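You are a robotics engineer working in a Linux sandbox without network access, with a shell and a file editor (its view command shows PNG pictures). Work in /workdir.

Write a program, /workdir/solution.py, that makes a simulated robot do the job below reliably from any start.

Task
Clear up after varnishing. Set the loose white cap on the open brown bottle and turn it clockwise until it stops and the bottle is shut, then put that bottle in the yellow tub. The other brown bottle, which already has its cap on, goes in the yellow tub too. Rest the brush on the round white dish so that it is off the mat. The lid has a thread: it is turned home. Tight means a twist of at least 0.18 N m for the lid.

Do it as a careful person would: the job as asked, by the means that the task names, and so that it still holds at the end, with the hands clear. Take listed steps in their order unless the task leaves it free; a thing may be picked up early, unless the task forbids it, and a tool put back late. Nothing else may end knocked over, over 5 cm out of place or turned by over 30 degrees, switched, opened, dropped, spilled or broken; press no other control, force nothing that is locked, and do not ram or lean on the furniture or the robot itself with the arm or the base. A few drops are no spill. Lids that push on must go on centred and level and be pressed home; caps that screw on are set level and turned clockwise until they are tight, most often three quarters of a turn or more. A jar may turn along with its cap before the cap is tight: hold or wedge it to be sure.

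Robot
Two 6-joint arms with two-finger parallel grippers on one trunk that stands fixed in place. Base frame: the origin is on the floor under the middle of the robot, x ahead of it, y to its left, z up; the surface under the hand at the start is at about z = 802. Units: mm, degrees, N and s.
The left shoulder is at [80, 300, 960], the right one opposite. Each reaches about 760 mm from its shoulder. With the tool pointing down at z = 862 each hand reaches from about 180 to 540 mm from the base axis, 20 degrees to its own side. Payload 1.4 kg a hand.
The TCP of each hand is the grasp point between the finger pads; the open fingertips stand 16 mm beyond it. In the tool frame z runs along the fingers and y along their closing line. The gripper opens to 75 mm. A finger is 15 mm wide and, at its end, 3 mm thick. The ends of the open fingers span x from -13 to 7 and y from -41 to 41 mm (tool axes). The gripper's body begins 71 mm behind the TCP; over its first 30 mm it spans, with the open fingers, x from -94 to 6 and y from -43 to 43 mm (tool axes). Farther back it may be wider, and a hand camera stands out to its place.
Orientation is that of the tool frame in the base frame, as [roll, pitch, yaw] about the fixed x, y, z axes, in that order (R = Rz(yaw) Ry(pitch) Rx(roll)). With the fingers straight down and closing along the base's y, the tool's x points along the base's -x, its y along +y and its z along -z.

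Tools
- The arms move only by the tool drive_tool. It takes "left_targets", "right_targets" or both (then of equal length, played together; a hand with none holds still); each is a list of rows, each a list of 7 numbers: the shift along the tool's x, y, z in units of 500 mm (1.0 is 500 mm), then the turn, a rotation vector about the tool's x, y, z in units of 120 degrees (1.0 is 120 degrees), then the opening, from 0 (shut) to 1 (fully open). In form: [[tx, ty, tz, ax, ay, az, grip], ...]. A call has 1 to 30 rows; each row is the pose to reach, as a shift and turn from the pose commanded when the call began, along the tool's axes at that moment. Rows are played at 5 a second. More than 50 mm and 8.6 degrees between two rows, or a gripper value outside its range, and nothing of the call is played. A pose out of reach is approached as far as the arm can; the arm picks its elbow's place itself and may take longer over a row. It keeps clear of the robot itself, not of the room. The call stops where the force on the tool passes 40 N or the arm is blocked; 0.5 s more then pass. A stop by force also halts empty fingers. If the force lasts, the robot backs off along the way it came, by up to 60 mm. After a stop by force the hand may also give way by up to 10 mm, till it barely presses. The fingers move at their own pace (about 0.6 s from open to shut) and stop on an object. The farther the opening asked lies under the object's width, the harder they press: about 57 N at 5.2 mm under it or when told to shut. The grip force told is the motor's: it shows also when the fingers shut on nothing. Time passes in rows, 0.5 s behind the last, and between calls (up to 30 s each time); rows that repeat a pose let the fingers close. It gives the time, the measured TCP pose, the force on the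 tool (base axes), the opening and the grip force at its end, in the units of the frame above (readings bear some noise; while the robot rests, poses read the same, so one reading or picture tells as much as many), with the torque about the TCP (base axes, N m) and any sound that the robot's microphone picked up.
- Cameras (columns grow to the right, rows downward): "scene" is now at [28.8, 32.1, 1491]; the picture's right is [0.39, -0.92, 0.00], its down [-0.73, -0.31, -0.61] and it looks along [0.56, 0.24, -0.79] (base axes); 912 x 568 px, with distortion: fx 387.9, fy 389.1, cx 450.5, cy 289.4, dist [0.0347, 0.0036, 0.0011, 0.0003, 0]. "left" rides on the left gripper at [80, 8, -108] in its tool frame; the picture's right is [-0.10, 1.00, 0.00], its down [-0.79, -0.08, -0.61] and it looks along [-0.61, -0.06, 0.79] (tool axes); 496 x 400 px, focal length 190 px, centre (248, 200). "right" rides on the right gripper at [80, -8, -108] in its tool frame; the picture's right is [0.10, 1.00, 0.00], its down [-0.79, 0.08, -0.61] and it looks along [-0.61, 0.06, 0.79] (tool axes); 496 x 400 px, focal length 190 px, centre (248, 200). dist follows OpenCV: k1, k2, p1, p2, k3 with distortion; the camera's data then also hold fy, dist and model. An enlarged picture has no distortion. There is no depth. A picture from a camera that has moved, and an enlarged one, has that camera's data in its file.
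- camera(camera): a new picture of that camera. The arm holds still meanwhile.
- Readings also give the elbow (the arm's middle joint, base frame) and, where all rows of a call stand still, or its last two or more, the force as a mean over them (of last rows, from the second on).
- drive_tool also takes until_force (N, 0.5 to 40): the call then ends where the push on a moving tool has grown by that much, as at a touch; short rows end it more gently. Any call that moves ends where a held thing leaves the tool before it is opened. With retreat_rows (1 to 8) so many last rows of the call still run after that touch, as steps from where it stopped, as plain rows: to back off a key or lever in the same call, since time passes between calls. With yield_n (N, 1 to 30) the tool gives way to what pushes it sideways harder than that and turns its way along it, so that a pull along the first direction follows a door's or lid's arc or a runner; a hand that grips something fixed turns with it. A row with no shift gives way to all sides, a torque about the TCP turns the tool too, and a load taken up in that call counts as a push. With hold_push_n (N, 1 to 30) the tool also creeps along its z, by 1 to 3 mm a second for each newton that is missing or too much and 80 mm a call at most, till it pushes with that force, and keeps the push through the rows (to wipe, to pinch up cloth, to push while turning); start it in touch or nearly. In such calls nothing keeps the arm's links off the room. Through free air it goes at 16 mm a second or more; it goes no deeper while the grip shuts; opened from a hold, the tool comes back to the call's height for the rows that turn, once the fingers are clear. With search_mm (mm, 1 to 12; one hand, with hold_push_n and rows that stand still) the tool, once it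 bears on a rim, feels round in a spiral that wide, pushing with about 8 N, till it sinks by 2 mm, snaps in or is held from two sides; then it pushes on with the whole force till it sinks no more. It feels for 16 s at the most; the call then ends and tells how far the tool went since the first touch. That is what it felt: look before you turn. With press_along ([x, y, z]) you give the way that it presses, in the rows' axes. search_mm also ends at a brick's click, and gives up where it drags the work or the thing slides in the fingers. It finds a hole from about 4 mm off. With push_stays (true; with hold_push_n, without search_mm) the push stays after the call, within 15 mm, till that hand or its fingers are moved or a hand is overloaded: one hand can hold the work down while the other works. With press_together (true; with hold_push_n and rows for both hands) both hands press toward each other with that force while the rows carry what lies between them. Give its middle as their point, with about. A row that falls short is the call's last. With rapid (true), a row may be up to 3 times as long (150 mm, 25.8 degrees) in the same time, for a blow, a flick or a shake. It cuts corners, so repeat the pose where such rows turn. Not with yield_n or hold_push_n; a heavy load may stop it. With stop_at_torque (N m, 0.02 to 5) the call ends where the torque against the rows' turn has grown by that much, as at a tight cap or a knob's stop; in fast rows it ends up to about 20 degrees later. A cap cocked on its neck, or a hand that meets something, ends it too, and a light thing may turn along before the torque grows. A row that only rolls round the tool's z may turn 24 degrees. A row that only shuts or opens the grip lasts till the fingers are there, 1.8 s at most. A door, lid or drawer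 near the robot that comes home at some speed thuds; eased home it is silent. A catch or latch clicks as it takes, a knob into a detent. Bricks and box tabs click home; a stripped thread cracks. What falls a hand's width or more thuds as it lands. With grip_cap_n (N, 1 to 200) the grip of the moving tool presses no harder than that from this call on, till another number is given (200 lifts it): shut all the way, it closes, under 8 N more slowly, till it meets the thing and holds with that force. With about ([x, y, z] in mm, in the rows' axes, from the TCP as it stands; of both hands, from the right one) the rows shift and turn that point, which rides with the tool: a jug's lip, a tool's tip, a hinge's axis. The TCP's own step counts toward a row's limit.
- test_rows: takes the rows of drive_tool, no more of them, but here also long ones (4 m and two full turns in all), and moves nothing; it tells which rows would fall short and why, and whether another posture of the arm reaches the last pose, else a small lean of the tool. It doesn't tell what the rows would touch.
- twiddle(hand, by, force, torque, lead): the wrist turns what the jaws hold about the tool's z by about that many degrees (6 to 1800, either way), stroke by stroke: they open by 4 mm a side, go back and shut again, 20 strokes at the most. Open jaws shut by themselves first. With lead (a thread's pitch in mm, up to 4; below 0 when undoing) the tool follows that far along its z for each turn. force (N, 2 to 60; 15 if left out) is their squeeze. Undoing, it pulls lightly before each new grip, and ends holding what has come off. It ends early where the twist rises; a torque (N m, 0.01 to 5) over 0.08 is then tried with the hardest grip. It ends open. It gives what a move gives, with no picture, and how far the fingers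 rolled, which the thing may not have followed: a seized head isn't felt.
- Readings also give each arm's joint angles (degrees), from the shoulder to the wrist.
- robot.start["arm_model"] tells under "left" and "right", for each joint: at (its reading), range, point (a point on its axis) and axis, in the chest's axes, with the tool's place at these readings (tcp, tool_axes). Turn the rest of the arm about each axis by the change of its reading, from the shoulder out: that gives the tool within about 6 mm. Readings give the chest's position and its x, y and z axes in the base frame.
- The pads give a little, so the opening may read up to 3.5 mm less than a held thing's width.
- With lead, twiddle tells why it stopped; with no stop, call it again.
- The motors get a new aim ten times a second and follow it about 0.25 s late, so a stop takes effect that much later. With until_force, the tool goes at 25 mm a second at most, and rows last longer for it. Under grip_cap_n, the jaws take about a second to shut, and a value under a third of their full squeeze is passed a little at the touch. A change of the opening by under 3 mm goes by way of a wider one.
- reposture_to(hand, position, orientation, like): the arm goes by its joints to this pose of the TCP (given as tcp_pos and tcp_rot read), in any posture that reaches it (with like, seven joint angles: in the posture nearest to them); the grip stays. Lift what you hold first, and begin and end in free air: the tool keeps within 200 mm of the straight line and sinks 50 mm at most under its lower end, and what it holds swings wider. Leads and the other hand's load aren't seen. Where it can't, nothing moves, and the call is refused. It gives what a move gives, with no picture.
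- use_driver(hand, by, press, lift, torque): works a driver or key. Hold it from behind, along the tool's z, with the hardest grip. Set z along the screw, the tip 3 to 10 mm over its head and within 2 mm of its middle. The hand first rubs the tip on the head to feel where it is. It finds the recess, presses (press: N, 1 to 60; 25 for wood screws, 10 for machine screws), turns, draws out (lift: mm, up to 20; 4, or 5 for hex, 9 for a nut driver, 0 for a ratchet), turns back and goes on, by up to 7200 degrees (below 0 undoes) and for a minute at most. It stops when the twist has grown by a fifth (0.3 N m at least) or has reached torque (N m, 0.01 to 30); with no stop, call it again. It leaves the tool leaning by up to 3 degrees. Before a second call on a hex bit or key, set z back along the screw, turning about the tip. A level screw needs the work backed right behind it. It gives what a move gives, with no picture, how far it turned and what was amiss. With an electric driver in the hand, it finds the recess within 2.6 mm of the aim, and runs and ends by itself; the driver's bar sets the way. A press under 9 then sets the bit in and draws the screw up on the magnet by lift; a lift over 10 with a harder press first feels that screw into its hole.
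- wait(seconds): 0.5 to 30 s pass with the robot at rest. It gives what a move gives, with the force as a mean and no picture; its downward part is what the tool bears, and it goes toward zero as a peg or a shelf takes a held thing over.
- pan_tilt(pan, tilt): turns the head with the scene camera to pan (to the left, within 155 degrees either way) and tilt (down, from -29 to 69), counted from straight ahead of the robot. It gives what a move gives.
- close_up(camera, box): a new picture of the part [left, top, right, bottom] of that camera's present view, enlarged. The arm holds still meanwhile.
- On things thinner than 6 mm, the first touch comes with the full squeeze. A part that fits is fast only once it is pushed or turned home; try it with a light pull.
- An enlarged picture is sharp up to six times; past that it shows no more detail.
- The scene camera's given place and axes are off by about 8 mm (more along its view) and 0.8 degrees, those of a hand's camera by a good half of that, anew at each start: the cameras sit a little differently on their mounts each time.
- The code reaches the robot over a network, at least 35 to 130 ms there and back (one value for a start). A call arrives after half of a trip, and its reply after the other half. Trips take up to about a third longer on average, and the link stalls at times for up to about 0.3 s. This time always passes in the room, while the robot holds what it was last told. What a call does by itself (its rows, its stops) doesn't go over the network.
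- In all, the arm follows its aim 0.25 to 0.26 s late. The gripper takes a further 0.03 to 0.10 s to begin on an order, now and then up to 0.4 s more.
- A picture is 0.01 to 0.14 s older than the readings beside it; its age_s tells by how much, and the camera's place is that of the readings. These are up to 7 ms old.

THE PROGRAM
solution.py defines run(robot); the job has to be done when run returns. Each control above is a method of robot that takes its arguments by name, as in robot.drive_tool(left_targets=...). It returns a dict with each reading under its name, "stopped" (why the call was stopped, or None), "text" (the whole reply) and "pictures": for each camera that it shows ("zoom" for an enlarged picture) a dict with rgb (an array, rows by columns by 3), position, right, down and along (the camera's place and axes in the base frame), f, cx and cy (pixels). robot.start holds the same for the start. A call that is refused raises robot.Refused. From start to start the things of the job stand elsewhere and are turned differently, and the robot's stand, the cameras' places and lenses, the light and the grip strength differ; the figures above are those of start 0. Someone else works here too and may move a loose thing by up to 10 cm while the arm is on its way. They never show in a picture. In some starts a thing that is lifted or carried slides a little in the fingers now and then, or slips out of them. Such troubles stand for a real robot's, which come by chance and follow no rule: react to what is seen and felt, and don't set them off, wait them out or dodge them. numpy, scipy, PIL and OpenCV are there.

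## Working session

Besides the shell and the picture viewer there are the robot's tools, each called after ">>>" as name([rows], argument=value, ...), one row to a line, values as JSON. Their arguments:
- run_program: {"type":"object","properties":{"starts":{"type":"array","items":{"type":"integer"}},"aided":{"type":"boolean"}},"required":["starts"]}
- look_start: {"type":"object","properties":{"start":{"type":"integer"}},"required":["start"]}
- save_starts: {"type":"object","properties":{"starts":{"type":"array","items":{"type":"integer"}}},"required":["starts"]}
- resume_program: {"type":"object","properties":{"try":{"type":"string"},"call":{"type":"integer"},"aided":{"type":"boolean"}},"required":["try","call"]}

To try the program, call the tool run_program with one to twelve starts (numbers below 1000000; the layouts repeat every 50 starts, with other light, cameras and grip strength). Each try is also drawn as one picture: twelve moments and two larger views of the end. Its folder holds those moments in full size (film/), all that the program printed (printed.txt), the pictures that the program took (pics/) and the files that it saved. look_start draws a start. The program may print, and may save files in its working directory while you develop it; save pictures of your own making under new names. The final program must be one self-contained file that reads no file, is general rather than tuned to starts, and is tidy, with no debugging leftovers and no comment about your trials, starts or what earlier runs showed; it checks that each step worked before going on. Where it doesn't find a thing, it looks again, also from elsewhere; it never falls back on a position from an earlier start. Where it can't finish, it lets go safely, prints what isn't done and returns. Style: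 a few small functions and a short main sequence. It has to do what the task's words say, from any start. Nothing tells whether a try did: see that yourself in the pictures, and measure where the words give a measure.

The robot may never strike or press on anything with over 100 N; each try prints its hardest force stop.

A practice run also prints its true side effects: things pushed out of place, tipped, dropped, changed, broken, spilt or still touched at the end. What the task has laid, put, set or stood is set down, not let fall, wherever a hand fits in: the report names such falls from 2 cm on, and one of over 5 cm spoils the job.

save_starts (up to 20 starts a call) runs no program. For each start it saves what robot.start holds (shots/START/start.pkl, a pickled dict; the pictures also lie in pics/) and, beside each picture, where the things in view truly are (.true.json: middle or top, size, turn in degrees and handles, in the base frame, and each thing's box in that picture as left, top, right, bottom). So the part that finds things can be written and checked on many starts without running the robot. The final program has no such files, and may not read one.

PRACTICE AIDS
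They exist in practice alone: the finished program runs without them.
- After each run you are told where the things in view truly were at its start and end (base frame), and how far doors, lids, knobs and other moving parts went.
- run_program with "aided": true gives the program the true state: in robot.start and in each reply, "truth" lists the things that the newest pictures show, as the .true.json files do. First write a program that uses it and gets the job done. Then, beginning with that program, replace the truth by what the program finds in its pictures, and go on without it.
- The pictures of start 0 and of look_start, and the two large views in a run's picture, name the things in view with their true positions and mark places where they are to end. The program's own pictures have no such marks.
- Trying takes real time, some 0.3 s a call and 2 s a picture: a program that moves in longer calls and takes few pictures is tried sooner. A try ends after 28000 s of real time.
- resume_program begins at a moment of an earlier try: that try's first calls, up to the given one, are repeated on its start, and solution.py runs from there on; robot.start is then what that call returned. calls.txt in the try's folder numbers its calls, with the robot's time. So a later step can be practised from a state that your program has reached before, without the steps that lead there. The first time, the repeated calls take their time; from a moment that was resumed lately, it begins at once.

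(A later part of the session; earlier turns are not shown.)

View /workdir/runs/059_start199/film.png

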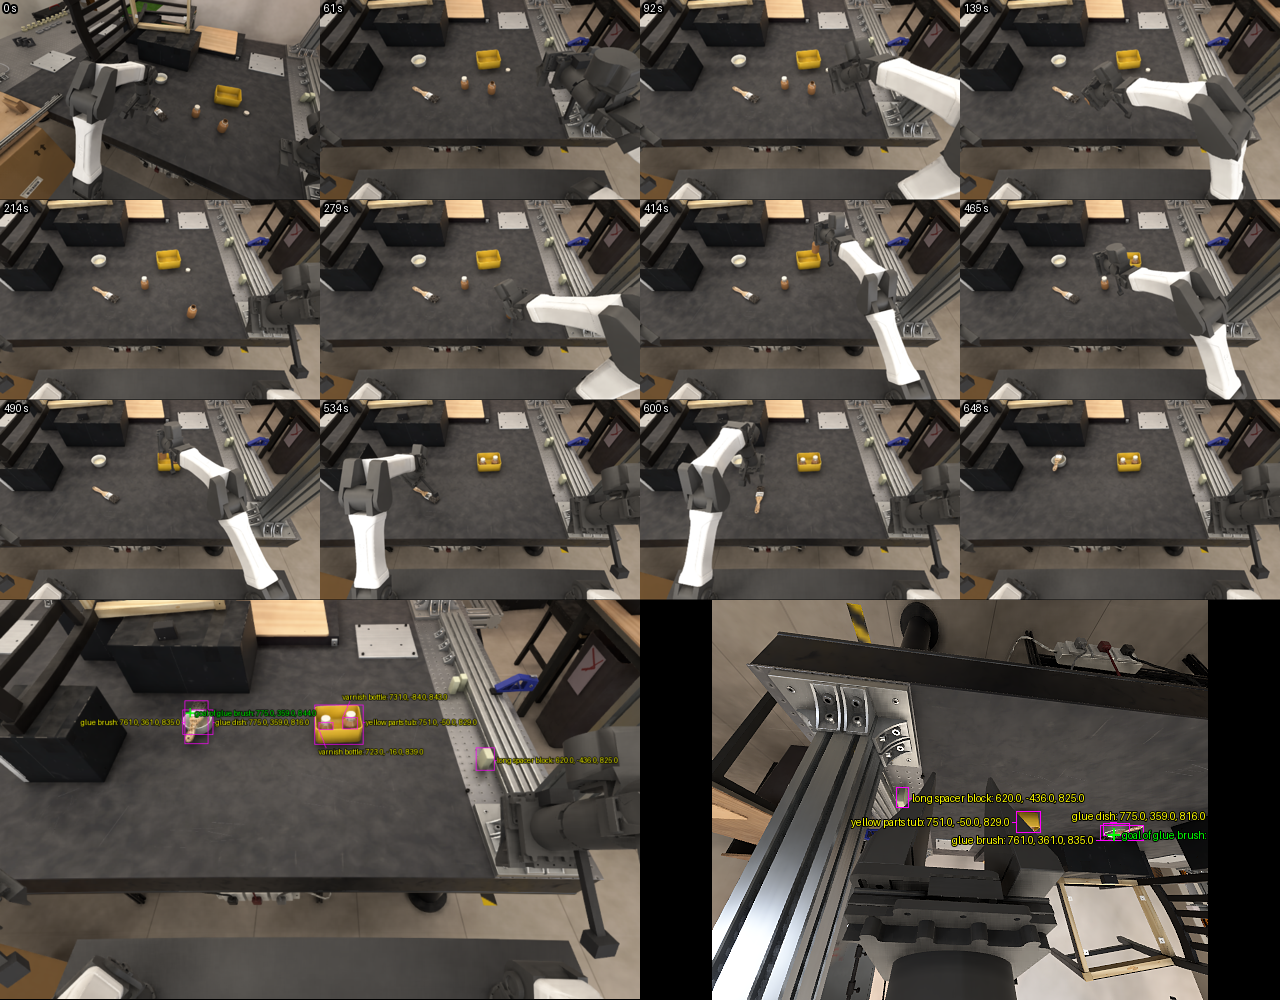

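View /workdir/runs/059_start244/film.png

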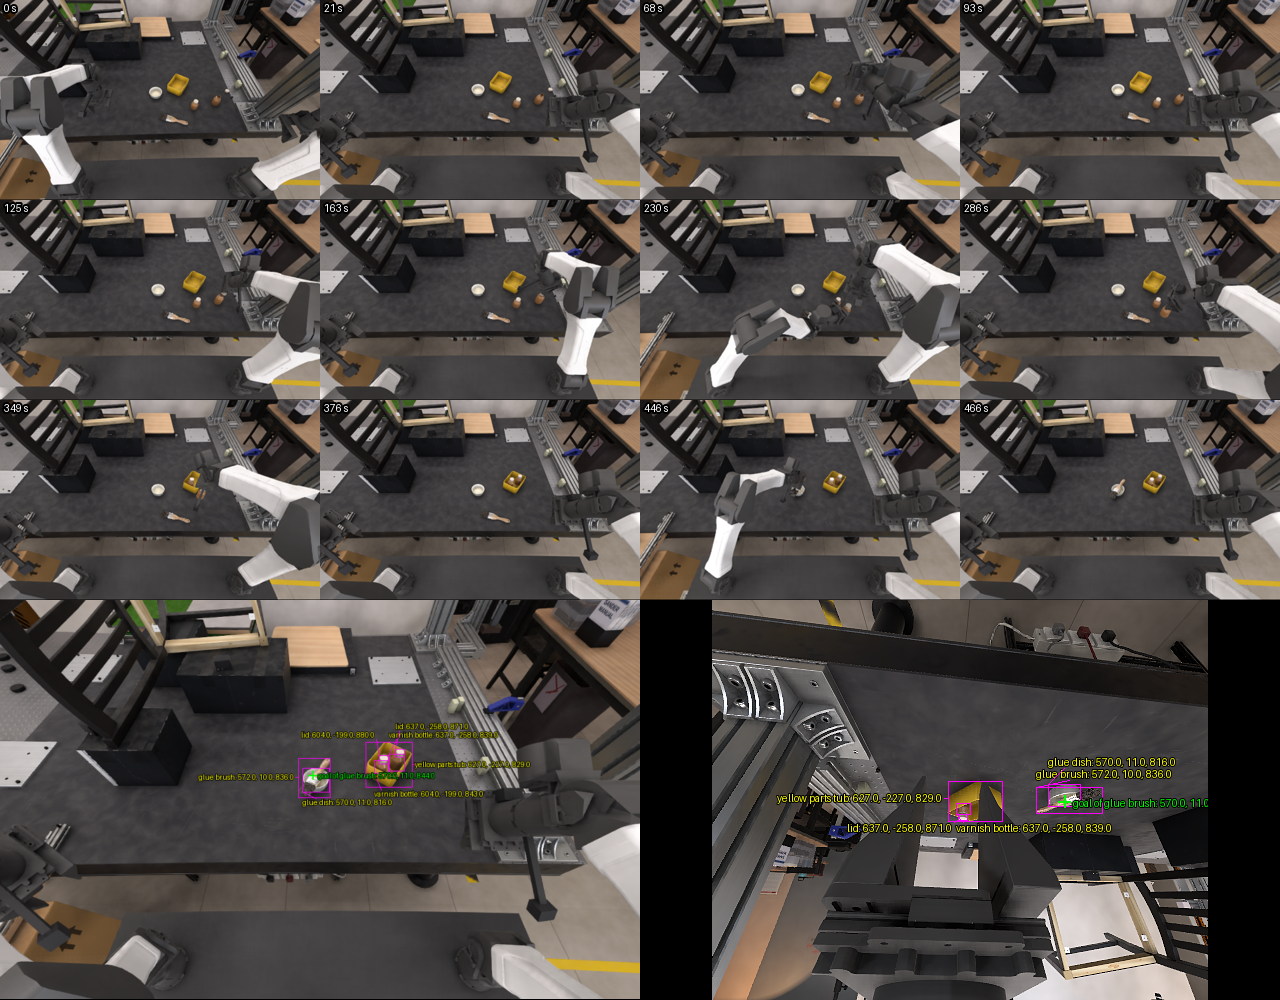

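```bash
cd /workdir && md5sum solution.py cand4.py && wc -l solution.py && python3 -m py_compile solution.py && grep -nE "open\(|pickle|truth|\.json|imwrite|np\.load|np\.save" solution.py; ls -d */ | head -40; ls -dt $(find . -maxdepth 3 -type d -name '*059*') | head -20
```

```text
12264710ffe73622e62b2491f37c0559  solution.py
12264710ffe73622e62b2491f37c0559  cand4.py
1555 solution.py
__pycache__/
exp/
pics/
runs/
shots/
src/
src_017/
src_020/
src_021/
src_024/
src_030/
src_036/
src_037/
src_041/
src_048/
src_055/
start0/
v/
./runs/059_start199
./runs/059_start251
./runs/059_start226
./runs/059_start228
./runs/059_start239
./runs/059_start197
./runs/059_start244
./runs/059_start280
./runs/059_start227
./runs/059_start225
./runs/059_start254
./runs/059_start146
```

```bash
cd /workdir/runs && for s in 146 199 197 225 226 227 228 251 280 239 254 244; do echo "=== $s"; tail -n 12 059_start$s/printed.txt | cut -c1-300; done; ls 059_start228; grep -n -i -E "left the|slip|thud|leaves" 059_start*/calls.txt | cut -c1-300 | head -20
```

```text
=== 146
=== 199
Trouble: the open bottle is not to be found
=== 197
=== 225
=== 226
=== 227
=== 228
Trouble: the left arm did not get there: stopped in row 10 (left hand): the held thing left the tool; the commanded pose is now the measured one
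=== 251
=== 280
=== 239
=== 254
=== 244
calls.txt
film
film.png
pics
printed.txt
solution.py
```

```bash
cd /workdir/runs/059_start228 && wc -l calls.txt && cut -c1-170 calls.txt | tail -n 110; ls film
```

```text
288 calls.txt
179 311.4 s drive_tool
180 312.6 s drive_tool
181 313.8 s drive_tool
182 316.4 s drive_tool
183 320.5 s drive_tool
184 320.6 s camera
185 320.8 s camera
186 321.0 s close_up
187 322.7 s drive_tool
188 322.8 s camera
189 323.0 s close_up
190 325.2 s drive_tool
191 326.8 s drive_tool
192 327.6 s drive_tool
193 328.4 s drive_tool
194 329.2 s drive_tool
195 332.0 s drive_tool
196 333.2 s drive_tool
197 335.4 s drive_tool
198 339.0 s drive_tool
199 342.6 s drive_tool
200 342.7 s camera
201 342.9 s close_up
202 343.1 s close_up
203 343.4 s close_up
204 343.7 s close_up
205 344.0 s close_up
206 345.5 s drive_tool
207 350.5 s drive_tool
208 355.5 s drive_tool
209 355.6 s camera
210 356.9 s drive_tool
211 357.0 s camera
212 357.2 s close_up
213 359.6 s drive_tool
214 359.7 s camera
215 359.9 s close_up
216 360.1 s camera
217 360.7 s close_up
218 360.8 s close_up
219 363.3 s drive_tool
220 364.5 s drive_tool
221 364.6 s camera
222 364.8 s close_up
223 367.3 s drive_tool
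224 369.1 s drive_tool
225 370.5 s drive_tool
226 371.7 s drive_tool
227 374.2 s drive_tool
228 375.4 s drive_tool
229 380.5 s drive_tool
230 385.5 s drive_tool
231 386.7 s drive_tool
232 386.8 s camera
233 387.0 s close_up
234 387.2 s close_up
235 387.4 s close_up
236 388.1 s close_up
237 388.3 s close_up
238 389.8 s drive_tool
239 394.8 s drive_tool
240 399.8 s drive_tool
241 399.8 s camera
242 401.1 s drive_tool
243 401.2 s camera
244 401.4 s close_up
245 403.8 s drive_tool
246 403.9 s camera
247 404.1 s close_up
248 404.3 s camera
249 405.1 s close_up
250 405.2 s close_up
251 405.4 s close_up
252 407.9 s drive_tool
253 409.1 s drive_tool
254 409.2 s camera
255 409.4 s close_up
256 409.8 s close_up
257 412.1 s drive_tool
258 414.3 s drive_tool
259 415.1 s drive_tool
260 416.3 s drive_tool
261 417.9 s drive_tool
262 420.6 s drive_tool
263 424.6 s drive_tool
264 424.7 s camera
265 424.8 s close_up
266 426.9 s drive_tool
267 427.0 s camera
268 427.2 s close_up
269 427.3 s camera
270 427.5 s close_up
271 427.9 s close_up
272 428.1 s close_up
273 429.6 s drive_tool
274 431.2 s drive_tool
275 432.0 s drive_tool
276 432.9 s drive_tool
277 433.7 s drive_tool
278 436.5 s drive_tool
279 438.1 s drive_tool
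280 440.8 s drive_tool
281 445.8 s drive_tool
282 450.8 s drive_tool
283 450.9 s camera
284 451.1 s close_up
285 451.3 s close_up
286 451.6 s close_up
287 451.8 s close_up
288 452.1 s close_up
00_0s.png
01_15s.png
02_69s.png
03_85s.png
04_121s.png
05_158s.png
06_228s.png
07_277s.png
08_343s.png
09_387s.png
10_451s.png
11_452s.png
```

View /workdir/runs/059_start228/film.png

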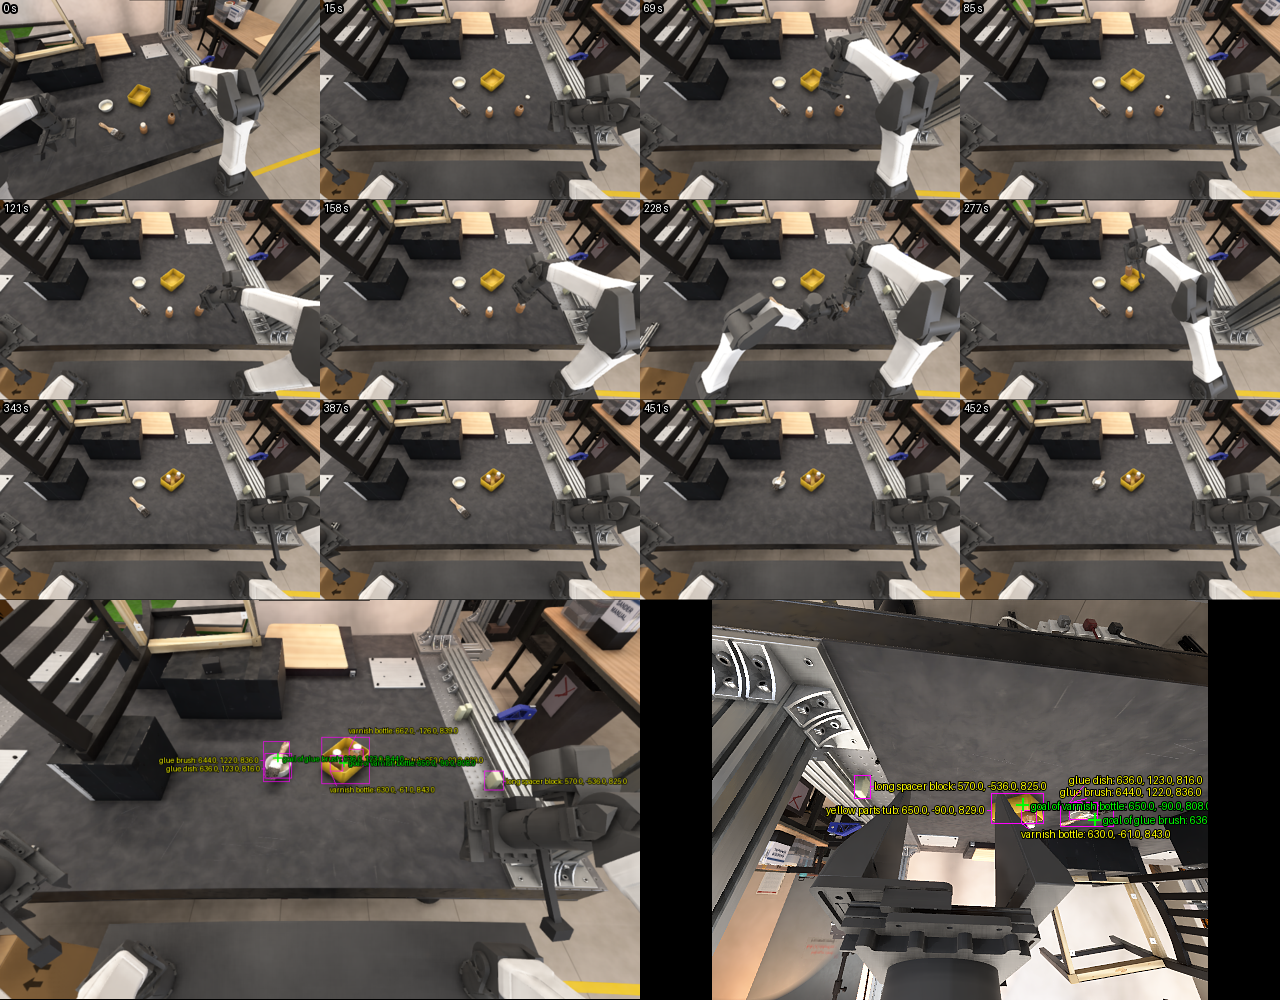

